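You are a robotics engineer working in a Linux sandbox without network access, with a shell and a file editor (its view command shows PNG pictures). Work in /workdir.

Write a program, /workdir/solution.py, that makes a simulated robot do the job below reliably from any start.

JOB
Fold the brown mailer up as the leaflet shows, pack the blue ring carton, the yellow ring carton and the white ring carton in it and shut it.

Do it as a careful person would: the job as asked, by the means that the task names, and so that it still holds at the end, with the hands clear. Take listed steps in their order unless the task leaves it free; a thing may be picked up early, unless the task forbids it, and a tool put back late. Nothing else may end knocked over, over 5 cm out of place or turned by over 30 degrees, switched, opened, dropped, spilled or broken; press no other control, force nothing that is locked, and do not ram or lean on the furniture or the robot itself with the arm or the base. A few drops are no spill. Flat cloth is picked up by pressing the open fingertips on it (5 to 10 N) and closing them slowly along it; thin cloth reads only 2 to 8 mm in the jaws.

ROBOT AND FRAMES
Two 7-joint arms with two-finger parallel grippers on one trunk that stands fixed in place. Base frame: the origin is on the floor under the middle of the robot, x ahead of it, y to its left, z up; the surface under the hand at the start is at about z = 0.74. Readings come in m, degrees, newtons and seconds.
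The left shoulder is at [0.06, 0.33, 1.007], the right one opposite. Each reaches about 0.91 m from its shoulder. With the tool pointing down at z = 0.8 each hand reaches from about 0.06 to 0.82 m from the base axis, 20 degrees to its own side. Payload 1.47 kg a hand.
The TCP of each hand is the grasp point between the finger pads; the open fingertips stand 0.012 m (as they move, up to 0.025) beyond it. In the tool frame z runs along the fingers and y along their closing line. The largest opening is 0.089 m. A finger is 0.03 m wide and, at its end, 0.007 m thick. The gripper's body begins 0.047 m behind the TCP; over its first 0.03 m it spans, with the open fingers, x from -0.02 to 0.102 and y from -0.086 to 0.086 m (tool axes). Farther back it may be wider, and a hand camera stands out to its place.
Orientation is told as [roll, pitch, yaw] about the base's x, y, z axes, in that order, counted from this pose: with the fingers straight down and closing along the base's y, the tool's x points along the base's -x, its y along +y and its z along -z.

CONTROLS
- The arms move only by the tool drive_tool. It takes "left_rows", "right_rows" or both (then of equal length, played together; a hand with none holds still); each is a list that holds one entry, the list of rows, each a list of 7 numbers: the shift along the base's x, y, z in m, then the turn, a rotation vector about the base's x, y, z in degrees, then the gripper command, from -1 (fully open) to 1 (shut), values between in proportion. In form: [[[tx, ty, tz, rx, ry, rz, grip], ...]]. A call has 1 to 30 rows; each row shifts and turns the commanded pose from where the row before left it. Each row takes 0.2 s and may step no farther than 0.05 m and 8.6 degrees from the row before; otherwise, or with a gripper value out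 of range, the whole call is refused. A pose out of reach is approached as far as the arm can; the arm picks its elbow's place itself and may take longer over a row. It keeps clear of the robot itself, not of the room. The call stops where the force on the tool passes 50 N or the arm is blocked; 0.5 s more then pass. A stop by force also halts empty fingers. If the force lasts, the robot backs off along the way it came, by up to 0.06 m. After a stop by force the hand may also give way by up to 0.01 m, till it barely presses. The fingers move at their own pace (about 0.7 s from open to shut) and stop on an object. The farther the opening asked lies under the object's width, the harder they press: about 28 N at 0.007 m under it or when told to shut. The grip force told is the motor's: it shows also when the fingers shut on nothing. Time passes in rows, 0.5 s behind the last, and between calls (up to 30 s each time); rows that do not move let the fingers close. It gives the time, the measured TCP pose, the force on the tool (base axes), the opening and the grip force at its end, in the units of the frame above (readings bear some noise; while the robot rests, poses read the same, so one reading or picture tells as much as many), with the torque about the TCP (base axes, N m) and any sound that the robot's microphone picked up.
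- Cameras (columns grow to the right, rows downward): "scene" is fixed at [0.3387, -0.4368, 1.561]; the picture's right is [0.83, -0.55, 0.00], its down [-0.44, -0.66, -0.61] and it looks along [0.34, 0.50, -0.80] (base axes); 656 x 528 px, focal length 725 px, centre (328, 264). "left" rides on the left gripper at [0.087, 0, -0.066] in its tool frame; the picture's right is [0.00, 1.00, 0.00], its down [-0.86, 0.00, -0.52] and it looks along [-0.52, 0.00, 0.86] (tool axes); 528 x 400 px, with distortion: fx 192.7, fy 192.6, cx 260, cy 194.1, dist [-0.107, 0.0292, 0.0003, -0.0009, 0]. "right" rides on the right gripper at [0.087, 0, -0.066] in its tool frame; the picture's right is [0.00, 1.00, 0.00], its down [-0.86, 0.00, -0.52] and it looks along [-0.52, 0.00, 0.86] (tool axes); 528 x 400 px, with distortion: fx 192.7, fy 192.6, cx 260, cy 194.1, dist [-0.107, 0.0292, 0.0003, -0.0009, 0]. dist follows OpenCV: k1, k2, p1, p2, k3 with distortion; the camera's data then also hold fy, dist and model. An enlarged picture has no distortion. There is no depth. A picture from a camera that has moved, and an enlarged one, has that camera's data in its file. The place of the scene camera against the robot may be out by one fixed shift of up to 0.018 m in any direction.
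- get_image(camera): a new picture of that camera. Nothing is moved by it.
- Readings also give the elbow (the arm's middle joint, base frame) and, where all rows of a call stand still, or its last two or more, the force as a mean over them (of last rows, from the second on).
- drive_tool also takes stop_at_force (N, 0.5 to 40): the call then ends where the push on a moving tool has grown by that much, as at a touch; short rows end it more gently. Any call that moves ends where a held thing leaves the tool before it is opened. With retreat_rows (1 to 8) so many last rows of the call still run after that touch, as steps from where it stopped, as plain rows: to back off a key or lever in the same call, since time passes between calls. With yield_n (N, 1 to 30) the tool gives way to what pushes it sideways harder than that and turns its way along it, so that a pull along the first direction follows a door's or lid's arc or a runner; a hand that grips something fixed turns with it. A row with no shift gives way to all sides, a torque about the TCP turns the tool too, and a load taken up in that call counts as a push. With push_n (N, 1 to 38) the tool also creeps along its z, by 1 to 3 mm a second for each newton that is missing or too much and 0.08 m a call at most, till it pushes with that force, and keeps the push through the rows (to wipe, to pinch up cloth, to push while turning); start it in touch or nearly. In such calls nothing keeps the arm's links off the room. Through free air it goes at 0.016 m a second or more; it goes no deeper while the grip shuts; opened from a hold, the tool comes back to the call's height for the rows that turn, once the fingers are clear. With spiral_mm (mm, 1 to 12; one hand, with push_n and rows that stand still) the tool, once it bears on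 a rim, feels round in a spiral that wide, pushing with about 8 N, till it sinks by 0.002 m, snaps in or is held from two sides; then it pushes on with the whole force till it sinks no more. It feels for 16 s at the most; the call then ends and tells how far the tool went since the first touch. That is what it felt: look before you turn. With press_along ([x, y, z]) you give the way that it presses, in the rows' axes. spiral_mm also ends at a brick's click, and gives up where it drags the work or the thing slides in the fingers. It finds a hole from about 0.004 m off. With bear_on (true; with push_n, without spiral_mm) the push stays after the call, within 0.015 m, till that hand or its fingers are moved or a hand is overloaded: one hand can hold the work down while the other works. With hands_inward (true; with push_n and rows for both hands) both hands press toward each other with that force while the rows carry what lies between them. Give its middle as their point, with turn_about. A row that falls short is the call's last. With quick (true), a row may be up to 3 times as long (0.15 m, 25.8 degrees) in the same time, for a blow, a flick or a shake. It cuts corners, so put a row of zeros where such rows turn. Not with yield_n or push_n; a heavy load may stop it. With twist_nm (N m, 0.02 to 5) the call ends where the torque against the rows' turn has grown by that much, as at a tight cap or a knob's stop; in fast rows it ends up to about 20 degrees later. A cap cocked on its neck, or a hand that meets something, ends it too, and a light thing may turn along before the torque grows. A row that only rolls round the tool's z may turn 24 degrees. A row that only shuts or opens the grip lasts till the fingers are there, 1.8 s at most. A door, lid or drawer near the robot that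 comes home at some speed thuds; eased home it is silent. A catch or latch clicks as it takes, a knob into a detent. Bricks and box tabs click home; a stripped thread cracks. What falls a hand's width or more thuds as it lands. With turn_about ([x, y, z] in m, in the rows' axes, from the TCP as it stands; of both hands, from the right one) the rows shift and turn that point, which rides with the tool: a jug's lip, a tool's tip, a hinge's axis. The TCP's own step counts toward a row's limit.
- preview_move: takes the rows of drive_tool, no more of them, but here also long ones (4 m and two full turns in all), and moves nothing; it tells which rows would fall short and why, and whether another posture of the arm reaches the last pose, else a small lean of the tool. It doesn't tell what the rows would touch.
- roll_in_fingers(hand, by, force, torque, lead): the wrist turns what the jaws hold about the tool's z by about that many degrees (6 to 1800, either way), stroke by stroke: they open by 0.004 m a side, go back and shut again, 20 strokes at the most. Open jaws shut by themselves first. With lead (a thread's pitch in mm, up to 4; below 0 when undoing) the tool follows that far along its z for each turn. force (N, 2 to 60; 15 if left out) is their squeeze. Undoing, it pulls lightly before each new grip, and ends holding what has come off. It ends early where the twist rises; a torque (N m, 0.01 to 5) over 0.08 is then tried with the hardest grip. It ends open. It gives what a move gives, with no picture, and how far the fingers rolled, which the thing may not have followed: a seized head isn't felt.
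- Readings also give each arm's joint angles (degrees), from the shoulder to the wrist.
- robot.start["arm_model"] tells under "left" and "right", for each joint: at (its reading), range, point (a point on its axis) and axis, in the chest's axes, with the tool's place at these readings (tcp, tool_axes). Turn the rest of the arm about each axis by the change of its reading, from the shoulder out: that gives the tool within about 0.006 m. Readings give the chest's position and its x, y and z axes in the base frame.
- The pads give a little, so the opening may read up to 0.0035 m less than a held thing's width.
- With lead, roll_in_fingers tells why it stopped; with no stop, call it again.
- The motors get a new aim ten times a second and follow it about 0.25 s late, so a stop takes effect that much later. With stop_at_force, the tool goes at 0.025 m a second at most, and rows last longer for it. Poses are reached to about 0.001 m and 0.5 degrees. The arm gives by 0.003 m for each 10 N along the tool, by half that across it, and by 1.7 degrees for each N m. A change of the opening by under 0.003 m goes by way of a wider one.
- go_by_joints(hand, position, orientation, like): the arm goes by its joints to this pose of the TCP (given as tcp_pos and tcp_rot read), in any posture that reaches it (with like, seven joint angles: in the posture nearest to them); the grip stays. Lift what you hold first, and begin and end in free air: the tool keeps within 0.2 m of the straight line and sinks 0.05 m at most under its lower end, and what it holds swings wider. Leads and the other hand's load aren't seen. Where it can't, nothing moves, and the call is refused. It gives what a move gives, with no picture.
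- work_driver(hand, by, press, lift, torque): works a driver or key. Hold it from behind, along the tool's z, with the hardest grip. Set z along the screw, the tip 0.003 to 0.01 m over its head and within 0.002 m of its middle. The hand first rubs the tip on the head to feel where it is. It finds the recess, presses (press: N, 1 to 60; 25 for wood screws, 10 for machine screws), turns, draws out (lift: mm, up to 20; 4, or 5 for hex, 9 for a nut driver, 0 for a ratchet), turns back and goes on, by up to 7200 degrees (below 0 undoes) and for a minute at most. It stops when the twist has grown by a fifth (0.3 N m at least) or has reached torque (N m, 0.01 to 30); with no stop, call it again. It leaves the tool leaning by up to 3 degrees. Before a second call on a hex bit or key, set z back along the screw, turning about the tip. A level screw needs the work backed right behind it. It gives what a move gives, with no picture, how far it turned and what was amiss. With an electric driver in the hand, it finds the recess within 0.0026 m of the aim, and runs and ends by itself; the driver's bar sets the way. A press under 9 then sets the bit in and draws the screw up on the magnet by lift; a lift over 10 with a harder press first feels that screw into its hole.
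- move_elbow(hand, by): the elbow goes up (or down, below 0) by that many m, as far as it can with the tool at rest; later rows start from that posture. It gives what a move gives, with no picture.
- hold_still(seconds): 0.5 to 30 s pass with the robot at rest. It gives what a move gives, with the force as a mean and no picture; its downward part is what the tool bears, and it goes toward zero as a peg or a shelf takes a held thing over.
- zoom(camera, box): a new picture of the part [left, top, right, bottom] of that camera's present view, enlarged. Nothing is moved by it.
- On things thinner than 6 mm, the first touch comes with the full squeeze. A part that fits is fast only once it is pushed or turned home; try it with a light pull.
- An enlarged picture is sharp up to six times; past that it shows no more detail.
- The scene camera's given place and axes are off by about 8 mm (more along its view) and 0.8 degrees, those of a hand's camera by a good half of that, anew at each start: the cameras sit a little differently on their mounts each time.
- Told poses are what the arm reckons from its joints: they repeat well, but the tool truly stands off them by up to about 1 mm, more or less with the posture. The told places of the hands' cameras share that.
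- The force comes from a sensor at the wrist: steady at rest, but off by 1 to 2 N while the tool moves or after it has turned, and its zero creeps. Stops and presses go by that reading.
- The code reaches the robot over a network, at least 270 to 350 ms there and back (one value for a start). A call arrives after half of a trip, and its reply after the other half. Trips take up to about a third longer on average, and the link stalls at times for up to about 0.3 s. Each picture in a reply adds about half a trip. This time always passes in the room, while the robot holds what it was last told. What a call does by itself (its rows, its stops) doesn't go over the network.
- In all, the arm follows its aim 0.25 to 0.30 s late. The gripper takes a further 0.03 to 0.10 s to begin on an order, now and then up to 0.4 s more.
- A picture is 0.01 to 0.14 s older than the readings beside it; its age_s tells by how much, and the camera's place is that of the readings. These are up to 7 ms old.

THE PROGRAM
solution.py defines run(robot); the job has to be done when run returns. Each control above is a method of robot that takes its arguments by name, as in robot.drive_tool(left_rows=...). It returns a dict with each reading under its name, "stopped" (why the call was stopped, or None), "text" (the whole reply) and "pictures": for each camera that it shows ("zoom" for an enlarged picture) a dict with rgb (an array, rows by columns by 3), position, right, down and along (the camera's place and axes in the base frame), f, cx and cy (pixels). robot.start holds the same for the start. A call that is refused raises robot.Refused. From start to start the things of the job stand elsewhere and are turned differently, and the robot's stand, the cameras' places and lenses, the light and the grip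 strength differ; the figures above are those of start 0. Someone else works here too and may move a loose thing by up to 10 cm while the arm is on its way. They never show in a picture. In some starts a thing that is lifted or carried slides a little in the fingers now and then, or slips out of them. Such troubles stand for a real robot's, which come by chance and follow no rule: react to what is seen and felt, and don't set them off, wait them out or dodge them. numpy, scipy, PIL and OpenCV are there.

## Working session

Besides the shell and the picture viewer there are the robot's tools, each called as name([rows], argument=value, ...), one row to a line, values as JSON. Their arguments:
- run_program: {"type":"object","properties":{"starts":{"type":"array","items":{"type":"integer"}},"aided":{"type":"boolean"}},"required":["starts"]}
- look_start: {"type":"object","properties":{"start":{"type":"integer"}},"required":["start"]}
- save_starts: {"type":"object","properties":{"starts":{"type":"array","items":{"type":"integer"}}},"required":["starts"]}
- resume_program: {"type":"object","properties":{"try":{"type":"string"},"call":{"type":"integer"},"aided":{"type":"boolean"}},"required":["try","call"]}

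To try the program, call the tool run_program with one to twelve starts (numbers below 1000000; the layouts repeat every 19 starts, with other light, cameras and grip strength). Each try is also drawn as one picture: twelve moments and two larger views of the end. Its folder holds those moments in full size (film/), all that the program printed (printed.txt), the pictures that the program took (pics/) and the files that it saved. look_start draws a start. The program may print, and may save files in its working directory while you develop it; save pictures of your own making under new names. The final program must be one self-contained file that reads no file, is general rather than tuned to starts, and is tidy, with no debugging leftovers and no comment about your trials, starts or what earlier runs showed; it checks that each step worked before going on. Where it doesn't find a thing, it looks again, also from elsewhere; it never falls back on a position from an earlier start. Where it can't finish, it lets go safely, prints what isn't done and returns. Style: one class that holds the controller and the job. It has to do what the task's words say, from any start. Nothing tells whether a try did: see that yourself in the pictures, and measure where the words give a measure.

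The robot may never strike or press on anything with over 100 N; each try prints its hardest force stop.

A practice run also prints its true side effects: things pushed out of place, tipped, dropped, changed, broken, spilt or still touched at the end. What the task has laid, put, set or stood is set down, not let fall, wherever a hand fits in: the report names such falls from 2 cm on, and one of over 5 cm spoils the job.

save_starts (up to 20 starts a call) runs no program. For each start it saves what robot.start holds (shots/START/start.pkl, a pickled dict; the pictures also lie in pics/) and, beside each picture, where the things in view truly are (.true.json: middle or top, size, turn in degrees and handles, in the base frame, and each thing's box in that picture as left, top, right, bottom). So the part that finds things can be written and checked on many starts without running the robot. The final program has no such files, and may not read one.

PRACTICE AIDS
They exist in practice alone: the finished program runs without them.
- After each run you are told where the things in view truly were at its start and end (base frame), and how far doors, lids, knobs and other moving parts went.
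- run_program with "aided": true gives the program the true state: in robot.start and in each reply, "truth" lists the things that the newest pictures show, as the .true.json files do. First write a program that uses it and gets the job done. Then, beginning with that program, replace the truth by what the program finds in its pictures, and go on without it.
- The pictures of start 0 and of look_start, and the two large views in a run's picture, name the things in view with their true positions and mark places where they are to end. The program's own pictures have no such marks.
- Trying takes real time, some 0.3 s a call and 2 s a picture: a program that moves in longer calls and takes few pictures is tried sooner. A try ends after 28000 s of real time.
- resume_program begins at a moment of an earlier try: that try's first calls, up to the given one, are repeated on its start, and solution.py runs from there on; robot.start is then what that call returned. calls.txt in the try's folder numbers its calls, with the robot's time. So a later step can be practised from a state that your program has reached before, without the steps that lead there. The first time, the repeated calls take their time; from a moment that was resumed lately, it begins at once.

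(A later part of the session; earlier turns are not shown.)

```bash
cd /workdir/dev && wc -l p/*.py && cat p/head.py p/job.py
```

```text
  136 p/carry.py
  109 p/dbg.py
  271 p/fold.py
  288 p/head.py
   81 p/job.py
  109 p/lid.py
  150 p/move.py
  178 p/see.py
    4 p/tail.py
 1326 total
"""Fold a mailer from its blank, pack three ring cartons in it and shut it.

Lengths are in mm, angles in degrees.
A place is (x, y, turn) on the table. The mailer's own axes start at the middle of its base:
X to the right, Y toward the lid, Z up; at turn 0 the lid points away from the robot.
A pose of a hand is (x, y, z of the fingertips, yaw, lean toward x, lean toward y, opening).
"""
import itertools
import re
from types import SimpleNamespace

import cv2
import numpy as np
from scipy.ndimage import map_coordinates
from scipy.optimize import least_squares
from scipy.spatial.transform import Rotation

HANDS = ("left", "right")
SIGNS = {"left": 1, "right": -1}
SHOULDERS = {"left": (60, 330), "right": (60, -330)}
DOWN = np.diag([-1.0, 1, -1])
OPEN = 89.0
CARD = 3.0
FREE_HEIGHT = 155
TRIES = 5
CARTON_LIES = ((38, 60, 28), (28, 60, 38))
CARTON_SEATS = {"blue": (-48, 20), "yellow": (48, 20), "white": (0, -16)}
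BOXED = {("front", 0): 88, ("back", 0): 88, ("lid", 0): -15, **dict.fromkeys(itertools.product(("front ear", "back ear"), (-1, 1)), 90)}
NOTCH_PAIRS = np.array([((152.7, 72), (-152.7, -72)), ((152.7, -72), (-152.7, 72)),
                        ((152.7, -74.5), (-86.5, 234)), ((86.5, 234), (-152.7, -74.5))])


def both_sides(half):
    return half + [(-x, y) for x, y in reversed(half)]


def die_line():
    """For each (panel, side): its parent, how far out its crease lies, which way it extends, and its outline."""
    base, front, back, lid = ("base", 0), ("front", 0), ("back", 0), ("lid", 0)
    panels = {
        base: (None, 0, (0, 1), both_sides([(95.8, -57.4), (95.8, 57.4)])),
        front: (base, 57.4, (0, -1), both_sides([(4, -102.5), (10.5, -112.2), (93.7, -112.2), (93.7, -57.4)])),
        back: (base, 57.4, (0, 1), both_sides([(93.7, 57.4), (93.7, 112.7)])),
        lid: (back, 112.7, (0, 1), both_sides([(85, 112.7), (85, 224.2)])),
        ("flap", 0): (lid, 224.2, (0, 1), both_sides([(80, 224.2), (80, 254), (77, 264), (70, 271), (60, 273.5)])),
    }
    ear = np.array([(92.6, 60.2), (142, 60.2), (146.2, 64.3), (146.2, 95), (121, 108.8), (92.6, 110.5)])
    wing = np.array([(84.4, 115.8), (91.5, 116.3), (107, 128), (126, 154.5), (130.8, 164), (130.8, 202.5), (84.4, 218)])
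    outer = np.array([(95.8, -58.9), (151.5, -58.9), (151.5, 58.9), (95.8, 58.9)])
    top = np.array([(150.8, -55), (157.6, -55), (157.6, 55), (150.8, 55)])
    inner = np.array(both_sides([(55, 157.6), (52, 211), (41, 211), (41, 213.7), (19, 213.7), (19, 211)]))[:, ::-1]
    for side in (-1, 1):
        panels["front ear", side] = (front, 92.6, (side, 0), ear * (side, -1))
        panels["back ear", side] = (back, 92.6, (side, 0), ear * (side, 1))
        panels["wing", side] = (lid, 84.4, (side, 0), wing * (side, 1))
        panels["outer", side] = (base, 95.8, (side, 0), outer * (side, 1))
        panels["top", side] = (("outer", side), 150.8, (side, 0), top * (side, 1))
        panels["inner", side] = (("top", side), 157.6, (side, 0), inner * (side, 1))
    return panels


PANELS = die_line()


def side_wall(side):
    return [(name, side) for name in ("outer", "top", "inner")]


def wrap(degrees, period=360):
    return (degrees + period / 2) % period - period / 2


def polar(radius, degrees):
    return radius * np.array([np.cos(np.radians(degrees)), np.sin(np.radians(degrees))])


def rotation(axis, degrees):
    return Rotation.from_rotvec(np.radians(degrees) * np.asarray(axis, float)).as_matrix()


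def placed(points, places, table):
    """Base-frame positions of a thing's own points, for one place or an array of places."""
    points, places = np.asarray(points, float), np.asarray(places, float)
    x, y, turn = (places[..., i].reshape(places.shape[:-1] + (1,) * (points.ndim - 1)) for i in range(3))
    sin, cos = np.sin(np.radians(turn)), np.cos(np.radians(turn))
    right, ahead, up = np.moveaxis(points, -1, 0)
    return np.stack(np.broadcast_arrays(x + sin * right + cos * ahead, y - cos * right + sin * ahead, table + up), -1)


def beads(outline, spacing=7):
    """Points strung along a closed outline, its corners among them."""
    sides = zip(np.asarray(outline, float), np.roll(outline, -1, 0))
    return np.vstack([np.linspace(a, b, int(np.linalg.norm(b - a) / spacing) + 1, endpoint=False) for a, b in sides])


def dots(outline, spacing=20):
    """Points spread evenly inside an outline."""
    ticks = np.arange(-290.0, 291, spacing)
    inside = [dot for dot in itertools.product(ticks, ticks) if cv2.pointPolygonTest(np.float32(outline), dot, False) > 0]
    return np.reshape(inside, (-1, 2))


def folded(folds, points_of=beads):
    """Points and normal of each panel of a mailer whose creases are bent by these angles."""
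    frames, shape = {None: (np.eye(3), np.array([0, 0, CARD / 2]))}, {}
    for name, (parent, distance, (x, y), outline) in PANELS.items():
        (axes, origin), crease = frames[parent], distance * np.array([x, y, 0])
        bent = axes @ rotation([y, -x, 0], folds.get(name, 0))
        frames[name] = bent, origin + (axes - bent) @ crease
        shape[name] = points_of(outline) @ bent[:, :2].T + frames[name][1], bent[:, 2]
    return shape


def search(score, middle, spans, steps, rounds=3):
    """The best place on a grid that is refined round by round, and its score."""
    spans, steps = np.array(spans, float), np.array(steps, float)
    for _ in range(rounds):
        ticks = (np.arange(-(span // step), span // step + 1) * step for span, step in zip(spans, steps))
        grid = middle + np.array(list(itertools.product(*ticks)))
        scores = np.concatenate([score(part) for part in np.array_split(grid, len(grid) // 1000 + 1)])
        middle, spans, steps = grid[scores.argmax()], 1.4 * steps, steps / 3
    return middle, scores.max()


def grey_pixels(rgb, spread):
    red, green, blue = np.moveaxis(rgb, -1, 0)
    return rgb[(abs(np.log(red / blue)) < 1.5 * spread) & (abs(np.log(green ** 2 / red / blue)) < spread) & (green > 35)]


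def colour_cast(picture):
    """A camera's tint, from a picture that shows much of the grey table."""
    grey = grey_pixels(cv2.blur(picture["rgb"] + 2.0, (3, 3)), 0.25)
    return np.median(grey / grey[:, 1:2], axis=0)


def make_view(picture, cast):
    """A hand camera's picture, balanced so that the table is 1 in each colour, with maps of where it shows brown card."""
    rgb = cv2.GaussianBlur(np.float32((picture["rgb"] + 2.0) / cast), (0, 0), 0.7)
    rgb /= np.median(grey_pixels(rgb, 0.17)[:, 1])
    red, green, blue = np.moveaxis(rgb, -1, 0)
    hue = np.clip((red / green - 0.98) / 0.05, 0, 1) * np.clip((blue / red - 0.22) / 0.1, 0, 1)
    brown = hue * np.clip((red / blue - 1.25) / 0.3, 0, 1)
    hidden = cv2.dilate(((green < 0.42) & (brown < 0.3)).astype(np.uint8), np.ones((3, 3), np.uint8))
    return SimpleNamespace(
        rgb=rgb, card=hue * np.maximum(red - blue, 0), brown=2 * brown - 1,
        hidden=cv2.morphologyEx(hidden, cv2.MORPH_OPEN, np.ones((9, 9), np.uint8)) > 0,
        position=1000 * np.array(picture["position"]), axes=np.column_stack([picture[k] for k in ("right", "down", "along")]),
        focus=np.array([picture["f"], picture.get("fy", picture["f"])]), centre=np.array([picture["cx"], picture["cy"]]) - 0.5,
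        lens=picture.get("dist", np.zeros(5)), error=np.zeros(6))


def project(view, points):
    """Pixels of base-frame points; view.error is the camera's shift and turn on its mount."""
    local = ((points - view.position) @ view.axes - view.error[:3]) @ rotation(view.error[3:], 1)
    x, y = (np.clip(local[..., i] / np.maximum(local[..., 2], 1e-3), -4, 4) for i in (0, 1))
    (k1, k2, p1, p2, k3), r = view.lens, x * x + y * y
    radial = 1 + r * (k1 + r * (k2 + r * k3))
    bent = x * radial + 2 * p1 * x * y + p2 * (r + 2 * x * x), y * radial + 2 * p2 * x * y + p1 * (r + 2 * y * y)
    return np.stack(bent, -1) * view.focus + view.centre


def sample(image, pixels, outside=0.0):
    if image.ndim == 3:
        return np.stack([sample(image[..., i], pixels, outside) for i in range(3)], -1)
    return map_coordinates(np.asarray(image, np.float32), np.moveaxis(pixels[..., ::-1], -1, 0), order=1, cval=outside)


def silhouette(view, outlines):
    mask = np.zeros(view.card.shape, np.uint8)
    for outline in outlines:
        cv2.fillPoly(mask, [np.round(16 * project(view, outline)).astype(np.int32)], 1, shift=4)
    return mask


def match_edges(view, shape, panels, place, table, reach):
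    """Pair points of these panels' outlines with the nearest border of brown card, up to reach pixels off.

    Gives the points (mailer's axes), their normals and the borders' offsets in the picture, and how many were sought.
    """
    mask = silhouette(view, [placed(outline, place, table) for outline, _ in shape.values()])
    starts = np.vstack([shape[name][0] for name in panels])
    ends = np.vstack([np.roll(shape[name][0], -1, 0) for name in panels])
    faces = np.vstack([np.tile(CARD / 2 * shape[name][1], (len(shape[name][0]), 1)) for name in panels])
    points = (starts + ends) / 2
    pixels, ahead, raised = (project(view, placed(p, place, table)) for p in (points, ends, points + faces))
    normals = (ahead - pixels)[:, ::-1] * (1, -1) / np.linalg.norm(ahead - pixels + 1e-9, axis=1)[:, None]
    normals *= np.where(sample(mask, pixels + 3 * normals) > 0.5, -1, 1)[:, None]
    points += faces * np.sign(((raised - pixels) * normals).sum(1))[:, None]
    sought = (sample(mask, pixels - 3 * normals) > 0.5) & (sample(mask, pixels + 2 * normals, 1) < 0.5)
    sought &= (sample(mask | view.hidden, pixels + 6 * normals, 1) < 0.5) & (sample(view.hidden, pixels - 3 * normals, 1) < 0.5)
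    offsets = np.arange(-reach - 2, reach + 2.1, 0.5)
    lines = pixels[:, None] + offsets[:, None] * normals[:, None]
    card = sample(view.card, lines, np.nan)
    drop, offsets = np.nan_to_num(card[:, :-8] - card[:, 8:]), offsets[4:-4]
    best = (drop * (1 - 0.3 * abs(offsets) / reach)).argmax(1)
    rows = np.arange(len(best))
    found = sought & (drop[rows, best] > 0.08) & (drop[rows, best] > 0.5 * card[rows, best])
    weights = np.maximum(drop - 0.6 * drop[rows, best, None], 1e-9) * (abs(offsets - offsets[best, None]) < 4)
    borders = (pixels * normals).sum(1) + (weights * offsets).sum(1) / weights.sum(1)
    return points[found], normals[found], borders[found], sought.sum()


def tone(rgb, colour, ground):
    """How much like this colour each pixel is, from 0 to 1; white is judged against the ground's brightness."""
    red, green, blue = np.moveaxis(rgb, -1, 0)
    tones = {"blue": (np.log(blue / red) - 0.1) / 0.5,
             "yellow": (0.99 - (red + blue + 0.04) / 2 / green) / 0.08 * (red > green),
             "white": np.log(np.minimum(red, blue) / ground) / 0.45 * (blue > 0.7 * red)}
    return np.clip(tones[colour], 0, 1)


def top_corners(size):
    return np.array([(-1, -1, 2), (1, -1, 2), (1, 1, 2), (-1, 1, 2)]) * size / 2


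def carton_score(view, tones, sides, size, places, floor):
    """How clearly a carton's edges show in a picture's tones at each of the places; sides is the tone of its sides."""
    corners, steps, middles = top_corners(size), [], []
    for level in (corners, corners * (1, 1, 0)):
        starts = project(view, placed(level, places, floor))[:, :, None]
        edges = np.roll(starts, -1, 1) - starts
        pixels = starts + np.linspace(0.07, 0.93, 7)[:, None] * edges
        outward = edges[..., ::-1] * (-1, 1) / np.linalg.norm(edges + 1e-9, axis=-1, keepdims=True)
        steps.append(sum(sample(tones, pixels - gap * outward) - sample(tones, pixels + gap * outward, 1) for gap in (1.2, 2.5)).mean(2) / 2)
        middles.append(pixels)
    facing = ((middles[1] - middles[0]) * outward).sum(3).mean(2) > 0
    return np.where(facing, (1 - sides) * steps[0] + sides * steps[1], steps[0]).mean(1)


def tool_axes(pose):
    return rotation([-pose[5], pose[4], 0], 1) @ rotation([0, 0, 1], pose[3]) @ DOWN


def pose_from(tip, axes, like):
    """The pose with these tool axes; its yaw is counted on from that of like, whose opening it keeps."""
    up = -axes[:, 2]
    lean = np.degrees(up[:2] / np.sinc(np.arccos(min(up[2], 1)) / np.pi))
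    level = rotation([lean[1], -lean[0], 0], 1) @ axes
    return np.r_[tip, like[3] + wrap(np.degrees(np.arctan2(-level[1, 0], -level[0, 0])) - like[3]), lean, like[6]]


def tip_length(opening):
    """How far the fingertips stand beyond the TCP."""
    return np.sqrt(55.0 ** 2 - (opening / 2 - 9) ** 2) - 30


def tcp_of(pose):
    return pose[:3] - tool_axes(pose)[:, 2] * tip_length(pose[6])


def hand_boxes(opening):
    """Opposite corners of boxes round the fingers, their links, the body and the camera (tool axes, from the fingertips)."""
    half = opening / 2
    return np.array([((-16, half, -50), (16, half + 8, 0)), ((-16, -half - 8, -50), (16, -half, 0)),
                     ((-16, -half - 48, -90), (16, half + 48, -50)), ((-57, -50, -300), (40, 50, -73)), ((40, -18, -130), (112, 18, -90))])


def hits(pose, points):
    """How many of the points a hand at this pose would touch, or nearly."""
    local = (points - pose[:3]) @ tool_axes(pose)
    return sum(((local > low - 2) & (local < high + 2)).all(1).sum() for low, high in hand_boxes(pose[6]))


def row_between(start, end):
    turn = Rotation.from_matrix(tool_axes(end) @ tool_axes(start).T).as_rotvec(degrees=True)
    return np.r_[(tcp_of(end) - tcp_of(start)) / 1000, turn, np.clip(1 - 2 * end[6] / OPEN, -1, 1)].tolist()


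def above(pose, height):
    return pose + [0, 0, height, 0, 0, 0, 0]


def at_least(pose, z):
    return above(pose, max(0, z - pose[2]))


def bearing(hand, point):
    x, y = np.subtract(point[:2], SHOULDERS[hand])
    return np.degrees(np.arctan2(y, x))


def spin(hand, pose):
    """How far the wrist is wound at this pose; it runs from 5 to 355."""
    return SIGNS[hand] * (pose[3] - bearing(hand, pose))


def in_reach(hand, pose):
    return np.linalg.norm(pose[:2] + 4.3 * pose[4:6] - SHOULDERS[hand]) < 790 - 0.1 * pose[2]


class Packer:
    """The controller of both arms and the job that they do."""

    def __init__(self, robot):
        self.robot = robot
        self.reading = robot.start
        self.aim = {hand: np.r_[np.zeros(6), OPEN] for hand in HANDS}
        self.settle()
        self.camera_error = {hand: np.zeros(6) for hand in HANDS}
        self.cast = {hand: colour_cast(robot.start["pictures"][hand]) for hand in HANDS}
        self.table = 740.0
        self.edge = None
        self.work_y = 0
        self.place = None
        self.folds = {}
        self.firm = list(PANELS)
        self.cartons = {}
        self.balked = []
        self.side = 1
        self.load = None
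        self.clicks = 0

    def steps(self):
        return [
            ("find the mailer and the cartons", self.survey),
            *((f"clear the {colour} carton out of the way", self.clear_away, colour) for colour in CARTON_SEATS),
            ("look at the blank again", self.inspect),
            ("raise the back wall", self.raise_back_wall),
            ("raise the front wall", self.raise_front_wall),
            ("fold the right ears in", self.fold_ears, 1),
            ("fold the left ears in", self.fold_ears, -1),
            ("raise and roll the left side wall", self.make_first_side_wall),
            ("click the left wall's tabs home", self.latch_side_wall),
            ("raise and roll the right side wall", self.make_second_side_wall),
            ("click the right wall's tabs home", self.latch_side_wall),
            *((f"pack the {colour} carton", self.pack, colour) for colour in CARTON_SEATS),
            ("fold the right wing", self.fold_wing, 1),
            ("bend the tuck flap", self.bend_flap),
            ("fold the left wing", self.fold_wing, -1),
            ("tuck the flap in", self.tuck_flap),
            ("press the lid shut", self.shut_lid),
        ]

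    def work(self):
        steps = self.steps()
        while steps and self.attempt(*steps[0]):
            steps.pop(0)
        print("Not done: " + "; ".join(step[0] for step in steps) if steps else "The mailer is packed and shut.")

    def attempt(self, words, step, *arguments):
        """Do a step; where it or its check fails, let go, look and try again."""
        for again in range(TRIES):
            try:
                if again and self.cartons:
                    self.inspect()
                self.keep_handy()
                step(*arguments)
                return True
            except (RuntimeError, self.robot.Refused) as trouble:
                print(f"Could not {words}: {trouble}")
                self.let_go_safely()
        return False

    def give_up_load(self):
        """Set down what is carried, or note where it was lost."""
        if self.load:
            hand, colour = self.load
            self.cartons[colour].place = self.aim[hand][[0, 1, 3]]
            self.reading = self.robot.hold_still(seconds=1)
            if self.holds(hand):
                self.park(hand, colour)

    def let_go_safely(self):
        for action in (self.give_up_load, lambda: self.let_go(*HANDS)):
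            try:
                action()
            except (RuntimeError, self.robot.Refused) as trouble:
                print(f"While letting go: {trouble}")
            self.load = None
```

```bash
cd /workdir/dev && cat p/move.py p/carry.py
```

```text
    # ---- Moving ----

    def measured(self, hand):
        axes = Rotation.from_euler("xyz", self.reading[hand + "_tcp_rot"], degrees=True).as_matrix() @ DOWN
        tip = 1000 * np.array(self.reading[hand + "_tcp_pos"]) + axes[:, 2] * tip_length(self.aim[hand][6])
        return pose_from(tip, axes, self.aim[hand])

    def force(self, hand):
        return np.array(self.reading[hand + "_contact_force"])

    def opening(self, hand):
        return 1000 * self.reading[hand + "_gripper_width"]

    def holds(self, hand):
        return self.opening(hand) > self.aim[hand][6] + 2

    def settle(self, hands=HANDS):
        """Count further moves from where the hands really are."""
        self.aim.update({hand: self.measured(hand) for hand in hands})

    def tracks(self, ways, step):
        """Cut the hands' ways into short pieces that keep pace with each other."""
        ways = {hand: np.atleast_2d(way) for hand, way in ways.items()}
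        tracks = {hand: [self.aim[hand]] for hand in ways}
        for leg in range(max(map(len, ways.values()))):
            ends = {hand: way[min(leg, len(way) - 1)] for hand, way in ways.items()}
            changes = [ends[hand] - tracks[hand][-1] for hand in ways]
            count = max(max(np.linalg.norm(change[:3]) / step, np.linalg.norm(change[3:6]) / 7.5) for change in changes)
            for hand, end in ends.items():
                poses = np.linspace(tracks[hand][-1], end, int(max(count - 1e-6, 0)) + 2)[1:]
                tracks[hand] += [np.r_[pose[:6], end[6]] for pose in poses]
        return tracks

    def move(self, ways, step=35, rest=0, **options):
        """Take the hands through their poses, by at most step a row; tells whether a touch that was asked for ended it."""
        tracks = {hand: track + track[-1:] * rest for hand, track in self.tracks(ways, step).items()}
        for first in range(0, max(map(len, tracks.values())) - 1, 30):
            part = {hand: track[first:first + 31] for hand, track in tracks.items()}
            rows = {hand + "_rows": [list(map(row_between, poses, poses[1:]))] for hand, poses in part.items()}
            self.reading = self.robot.drive_tool(**rows, **options)
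            self.aim.update({hand: poses[-1] for hand, poses in part.items()})
            self.clicks += str(self.reading.get("heard")).count("click")
            stopped = self.reading["stopped"] or next((key for key in self.reading if "out of reach" in key), None)
            if stopped:
                row = first + int((re.findall(r"row (\d+)", stopped) or [1])[0])
                self.aim.update({hand: track[min(row, len(track) - 1)] for hand, track in tracks.items()})
                self.settle(ways)
                if "as was asked" in stopped:
                    return True
                if "left the tool" not in stopped or self.load:
                    raise RuntimeError(stopped)
                return self.move({hand: track[row:] for hand, track in tracks.items()}, 1.2 * step, **options)
        return False

    def shift(self, hand, by, **options):
        return self.move({hand: self.aim[hand] + np.r_[by, 0, 0, 0, 0]}, **options)

    def grip(self, hand, opening, rest=0):
        self.move({hand: np.r_[self.aim[hand][:6], opening]}, rest=rest)

    def pinch(self, hand, what):
        self.grip(hand, 0, rest=1)
        if self.opening(hand) < 1.2:
            raise RuntimeError(f"the fingers missed the {what}")

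    def press(self, hand, gap, push=22):
        """Go down by gap and on until the hand pushes straight down with this force."""
        zero, touch = self.force(hand), above(self.aim[hand], -gap)
        give = np.r_[polar(-0.15, bearing(hand, touch)), -1 / 2.3, 0, 0, 0, 0]
        self.move({hand: [touch, touch + push * give]}, step=4, rest=2)
        for _ in range(2):
            error = self.force(hand) - zero - [0, 0, push]
            if abs(error).max() > 2.5:
                self.shift(hand, np.clip(error / 2.5, -4, 4), step=3, rest=2)

    def hold_height(self, hand, z):
        """Make up for the give of the arm until the fingertips are at z, or push as hard as the card bears."""
        for _ in range(5):
            missing = z - self.measured(hand)[2]
            rise = max(missing, min(0, self.force(hand)[2] - 38) / 2)
            if not -1 < rise < 0.4:
                self.shift(hand, (0, 0, rise), step=4, rest=2)

    def let_go(self, *hands):
        """Ease off, open the fingers and lift the hands clear."""
        self.move({hand: above(self.measured(hand), 1) for hand in hands}, step=5)
        widths = {hand: self.opening(hand) + 20 if self.holds(hand) else self.aim[hand][6] for hand in hands}
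        opened = {hand: np.r_[self.aim[hand][:6], np.clip(width, 30, OPEN)] for hand, width in widths.items()}
        self.move(opened)
        height = FREE_HEIGHT if self.lid_lowered() else 85
        self.move({hand: at_least(pose, self.table + height) for hand, pose in opened.items()})

    def home(self, hand, yaw):
        """A free spot beside the mailer, from which the hand's camera sees it and where the hand can turn round."""
        sign = SIGNS[hand]
        y = sign * (200 + max(sign * self.place[1], sign * self.work_y))
        pose = np.r_[max(self.place[0] - 30, 340), y, self.table + FREE_HEIGHT, yaw, 0, 0, self.aim[hand][6]]
        pose[3] += sign * max(0, 8 - spin(hand, pose))
        return pose

    def swing(self, hand, yaw):
        """Turn the hand round where it is, by the joints, into the posture with the elbow up."""
        goal = np.r_[self.aim[hand][:3], yaw, 0, 0, self.aim[hand][6]]
        posture = [-SIGNS[hand] * bearing(hand, goal), 0, 0, 130, 0, 50, float(np.clip(spin(hand, goal) - 180, -170, 170))]
        self.reading = self.robot.go_by_joints(
            hand=hand, position=(tcp_of(goal) / 1000).tolist(), orientation=[0, 0, float(wrap(yaw))], like=posture)
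        self.aim[hand] = goal
        if self.reading["stopped"]:
            self.settle()
            raise RuntimeError(self.reading["stopped"])

    def travel(self, goals, height=FREE_HEIGHT):
        """Go to the goals by way of this height, and feel for obstacles on the way down."""
        level = self.table + height
        turning = [hand for hand, goal in goals.items() if abs(goal[3] - self.aim[hand][3]) > 60]
        if turning:
            self.move({hand: [at_least(self.aim[hand], level), self.home(hand, self.aim[hand][3])] for hand in turning})
        for hand in turning:
            self.swing(hand, self.home(hand, goals[hand][3])[3])
        self.move({hand: [at_least(self.aim[hand], level), at_least(goal, level)] for hand, goal in goals.items()})
        if any(goal[2] < level for goal in goals.values()) and self.move(goals, step=5, stop_at_force=8):
            raise RuntimeError("something is in the way of the hand")

    # ---- Poses in the mailer's axes, mirrored for work on its left side ----

    @property
    def worker(self):
        return HANDS[self.side > 0]

    @property
    def holder(self):
        return HANDS[self.side < 0]

    def along(self, vector):
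        return rotation([0, 0, 1], self.place[2] - 90) @ (np.asarray(vector, float) * [self.side, 1, 1])

    def pose(self, point, yaw=0, lean=(0, 0), opening=0, at=(0, 0, 0)):
        """The pose that brings the spot at (tool axes, from the fingertips) to a point of the mailer."""
        pose = np.r_[self.place[:2], self.table, self.side * yaw + self.place[2], self.along([*lean, 0])[:2], opening]
        pose[:3] += self.along(point) - tool_axes(pose) @ (np.array(at) * [1, self.side, 1])
        return pose

    def offset(self, pose, vector):
        return pose + np.r_[self.along(vector), 0, 0, 0, 0]

    def turned(self, pose, pivot, axis, degrees):
        """A pose swung about a line of the mailer."""
        turn, pivot = rotation(self.along(axis), self.side * degrees), self.pose(pivot)[:3]
        return pose_from(pivot + turn @ (pose[:3] - pivot), turn @ tool_axes(pose), pose)

    # ---- Cartons ----

    def obstacles(self, colour):
        """Points on the mailer, on the cartons other than this one and, beside the work area, on the bounds of the parking strip."""
        mailer = np.vstack([points for kind in (beads, dots) for points, _ in folded(self.folds, kind).values()])
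        others = [placed(beads(top_corners(carton.size)), carton.place, self.table) for name, carton in self.cartons.items() if name != colour]
        x, y, _ = self.cartons[colour].place
        if abs(y) > 335:
            others += itertools.product([max(self.edge + 170, x + 50)], y + np.arange(-100, 101, 8), self.table + np.arange(0, 145, 8))
        return np.vstack([placed(mailer, self.place, self.table), *others])

    def grasp(self, hand, colour):
        """The freest pose that grips a carton; by choice across its width, upright, and with the camera not behind it."""
        carton, obstacles, grasps = self.cartons[colour], self.obstacles(colour), []
        outward = bearing(hand, carton.place)
        middle = outward + SIGNS[hand] * 98
        for (turn, width), spare, back in itertools.product(zip((0, 90), carton.size), (26, 12), (12, 0, -12)):
            yaw = middle + wrap(carton.place[2] + turn - middle, 180)
            inward = polar(-np.sign(np.cos(np.radians(yaw - outward))), yaw)
            poses = [np.r_[carton.place[:2] - polar(back, yaw), self.table + 12, yaw, lean * inward, width + spare] for lean in (0, 15, 30)]
            for rank, pose in enumerate(pose for pose in poses if in_reach(hand, above(pose, FREE_HEIGHT))):
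                balks = sum((abs(pose - balked)[:6] < (30, 30, 1, 30, 8, 8)).all() for balked in self.balked)
                grasps.append(((hits(pose, obstacles), balks, rank, abs(yaw) > 145), pose, width))
        if not grasps:
            raise RuntimeError("the carton is out of reach")
        return min(grasps, key=lambda grasp: grasp[0])[1:]

    def approach(self, colour):
        """Bring the nearer hand over a carton and look at it from there."""
        for _ in range(TRIES):
            hand = "left" if self.cartons[colour].place[1] > self.work_y else "right"
            self.travel({hand: np.r_[above(self.grasp(hand, colour)[0], 90)[:6], OPEN]})
            carton = self.find_carton(colour, self.lookouts([hand]))
            if np.linalg.norm(carton.place[:2] - self.aim[hand][:2]) < 40:
                return hand
            self.travel({hand: self.home(hand, self.aim[hand][3])})
        raise RuntimeError("the carton doesn't stay where it was seen")

    def pick(self, hand, colour):
        grasp, width = self.grasp(hand, colour)
        self.travel({hand: above(grasp, 90)}, height=100 if abs(grasp[3] - self.aim[hand][3]) < 60 else FREE_HEIGHT)
        if self.move({hand: grasp}, step=5, stop_at_force=8):
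            if self.aim[hand][2] > self.table + 42:
                self.balked.append(grasp)
            raise RuntimeError("something is in the way of the hand")
        self.grip(hand, width - 8, rest=2)
        if not self.holds(hand) or min(abs(self.opening(hand) - side + 1) for side in self.cartons[colour].size) > 4:
            self.grip(hand, grasp[6])
            raise RuntimeError("the fingers don't hold the carton by its sides")
        self.load, self.balked = (hand, colour), []

    def set_down(self, hand, colour, spot):
        """Lower the carried carton till it touches, let it go and see where it lies."""
        if self.holds(hand):
            self.shift(hand, (0, 0, self.table + 8 - self.aim[hand][2]), step=3.5, stop_at_force=3)
        if not self.holds(hand):
            raise RuntimeError("the carton slipped out of the fingers")
        if self.aim[hand][2] > self.table + 34:
            raise RuntimeError("the carton met something on its way down")
        self.load = None
        self.cartons[colour].place[:2] = spot
        self.grip(hand, self.opening(hand) + 7, rest=1)
        self.shift(hand, (0, 0, 90))
        self.find_carton(colour, self.lookouts([hand]))

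    def parking_spot(self, hand, colour):
        """A free spot at the table's edge, beside the work area."""
        for offset in range(380, 600, 15):
            spot = np.array([self.edge + 65, self.work_y + SIGNS[hand] * offset])
            if np.linalg.norm(self.obstacles(colour)[:, :2] - spot, axis=1).min() > 58:
                return spot
        raise RuntimeError("there is no free spot for the carton")

    def park(self, hand, colour):
        """Carry the carton low to the table's edge, along that to a free spot, and set it down."""
        height = self.table + (86 if self.folds else 50)
        spot, lifted = self.parking_spot(hand, colour), at_least(self.aim[hand], height)
        yaw = SIGNS[hand] * (35 if self.opening(hand) > 50 else 90)
        turn = rotation([0, 0, 1], yaw - lifted[3])[:2, :2]
        over = np.r_[spot - polar(12, yaw), height, yaw, turn @ lifted[4:6], lifted[6]]
        lane = lifted[1] if self.folds else min(lifted[1], self.work_y + 180)
        self.move({hand: [lifted, np.r_[lifted[0] - 20, lane, lifted[2:]], np.r_[over[0], lane, lifted[2], over[3:]], over]}, step=25)
        self.set_down(hand, colour, spot)
        self.travel({hand: self.home(hand, self.aim[hand][3])})

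    def in_the_way(self, colour):
        x, y, _ = self.cartons[colour].place
        return abs(y - self.work_y) < 345 or x > self.edge + 200

    def clear_away(self, colour):
        if self.in_the_way(colour):
            self.pick(self.approach(colour), colour)
            self.park(*self.load)
        if self.in_the_way(colour):
            raise RuntimeError("the carton still lies in the way")

    def seated(self, colour):
        place = self.cartons[colour].place
        offset = rotation([0, 0, 1], -self.place[2])[:2, :2] @ (place[:2] - self.pose((*CARTON_SEATS[colour], 0))[:2])
        return abs(offset).max() < 9 and abs(wrap(place[2] - self.place[2], 180)) < 12

    def lay_in(self, hand, colour):
        """Carry the carton low to the mailer's side, ahead of the lid, lift it over the wall and set it on its seat."""
        (x, y), lane = CARTON_SEATS[colour], np.clip(self.place[1] - self.aim[hand][1], -200, 200)
        height = 86 if abs(lane) < 200 else 50
        lifted, expected = at_least(self.aim[hand], self.table + height), self.place

        def over(x, y, z=86):
            return self.pose((x, y - 12, z), opening=lifted[6])

        beside = over(lane, 0, height)
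        front = min(lifted[0], beside[0])
        way = [lifted, np.r_[front, lifted[1:]], np.r_[front, beside[1:]], beside, over(lane, 0), over(np.clip(lane, -48, 48), 0)]
        self.move({hand: [*way, over(x, y)]}, step=25)
        self.locate()
        if abs(self.place - expected).max() > 15:
            raise RuntimeError("the mailer has moved")
        self.travel({hand: over(x, y)}, height=80)
        self.set_down(hand, colour, self.pose((x, y, 0))[:2])

    def pack(self, colour):
        """Lay a carton on its seat in the mailer; one that can only be gripped awkwardly is first parked."""
        self.side = 1
        hand = self.approach(colour)
        self.pick(hand, colour)
        offset = self.cartons[colour].place[:2] - self.aim[hand][:2] - polar(12, self.aim[hand][3])
        if self.opening(hand) > 50 or np.linalg.norm([*offset, *self.aim[hand][4:6]]) > 5:
            self.park(*self.load)
            self.pick(self.approach(colour), colour)
        self.lay_in(*self.load)
        self.inspect()
        if not self.seated(colour):
            raise RuntimeError("the carton doesn't lie on its seat in the mailer")
        if all(map(self.seated, CARTON_SEATS)):
            self.work_y = 0
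```

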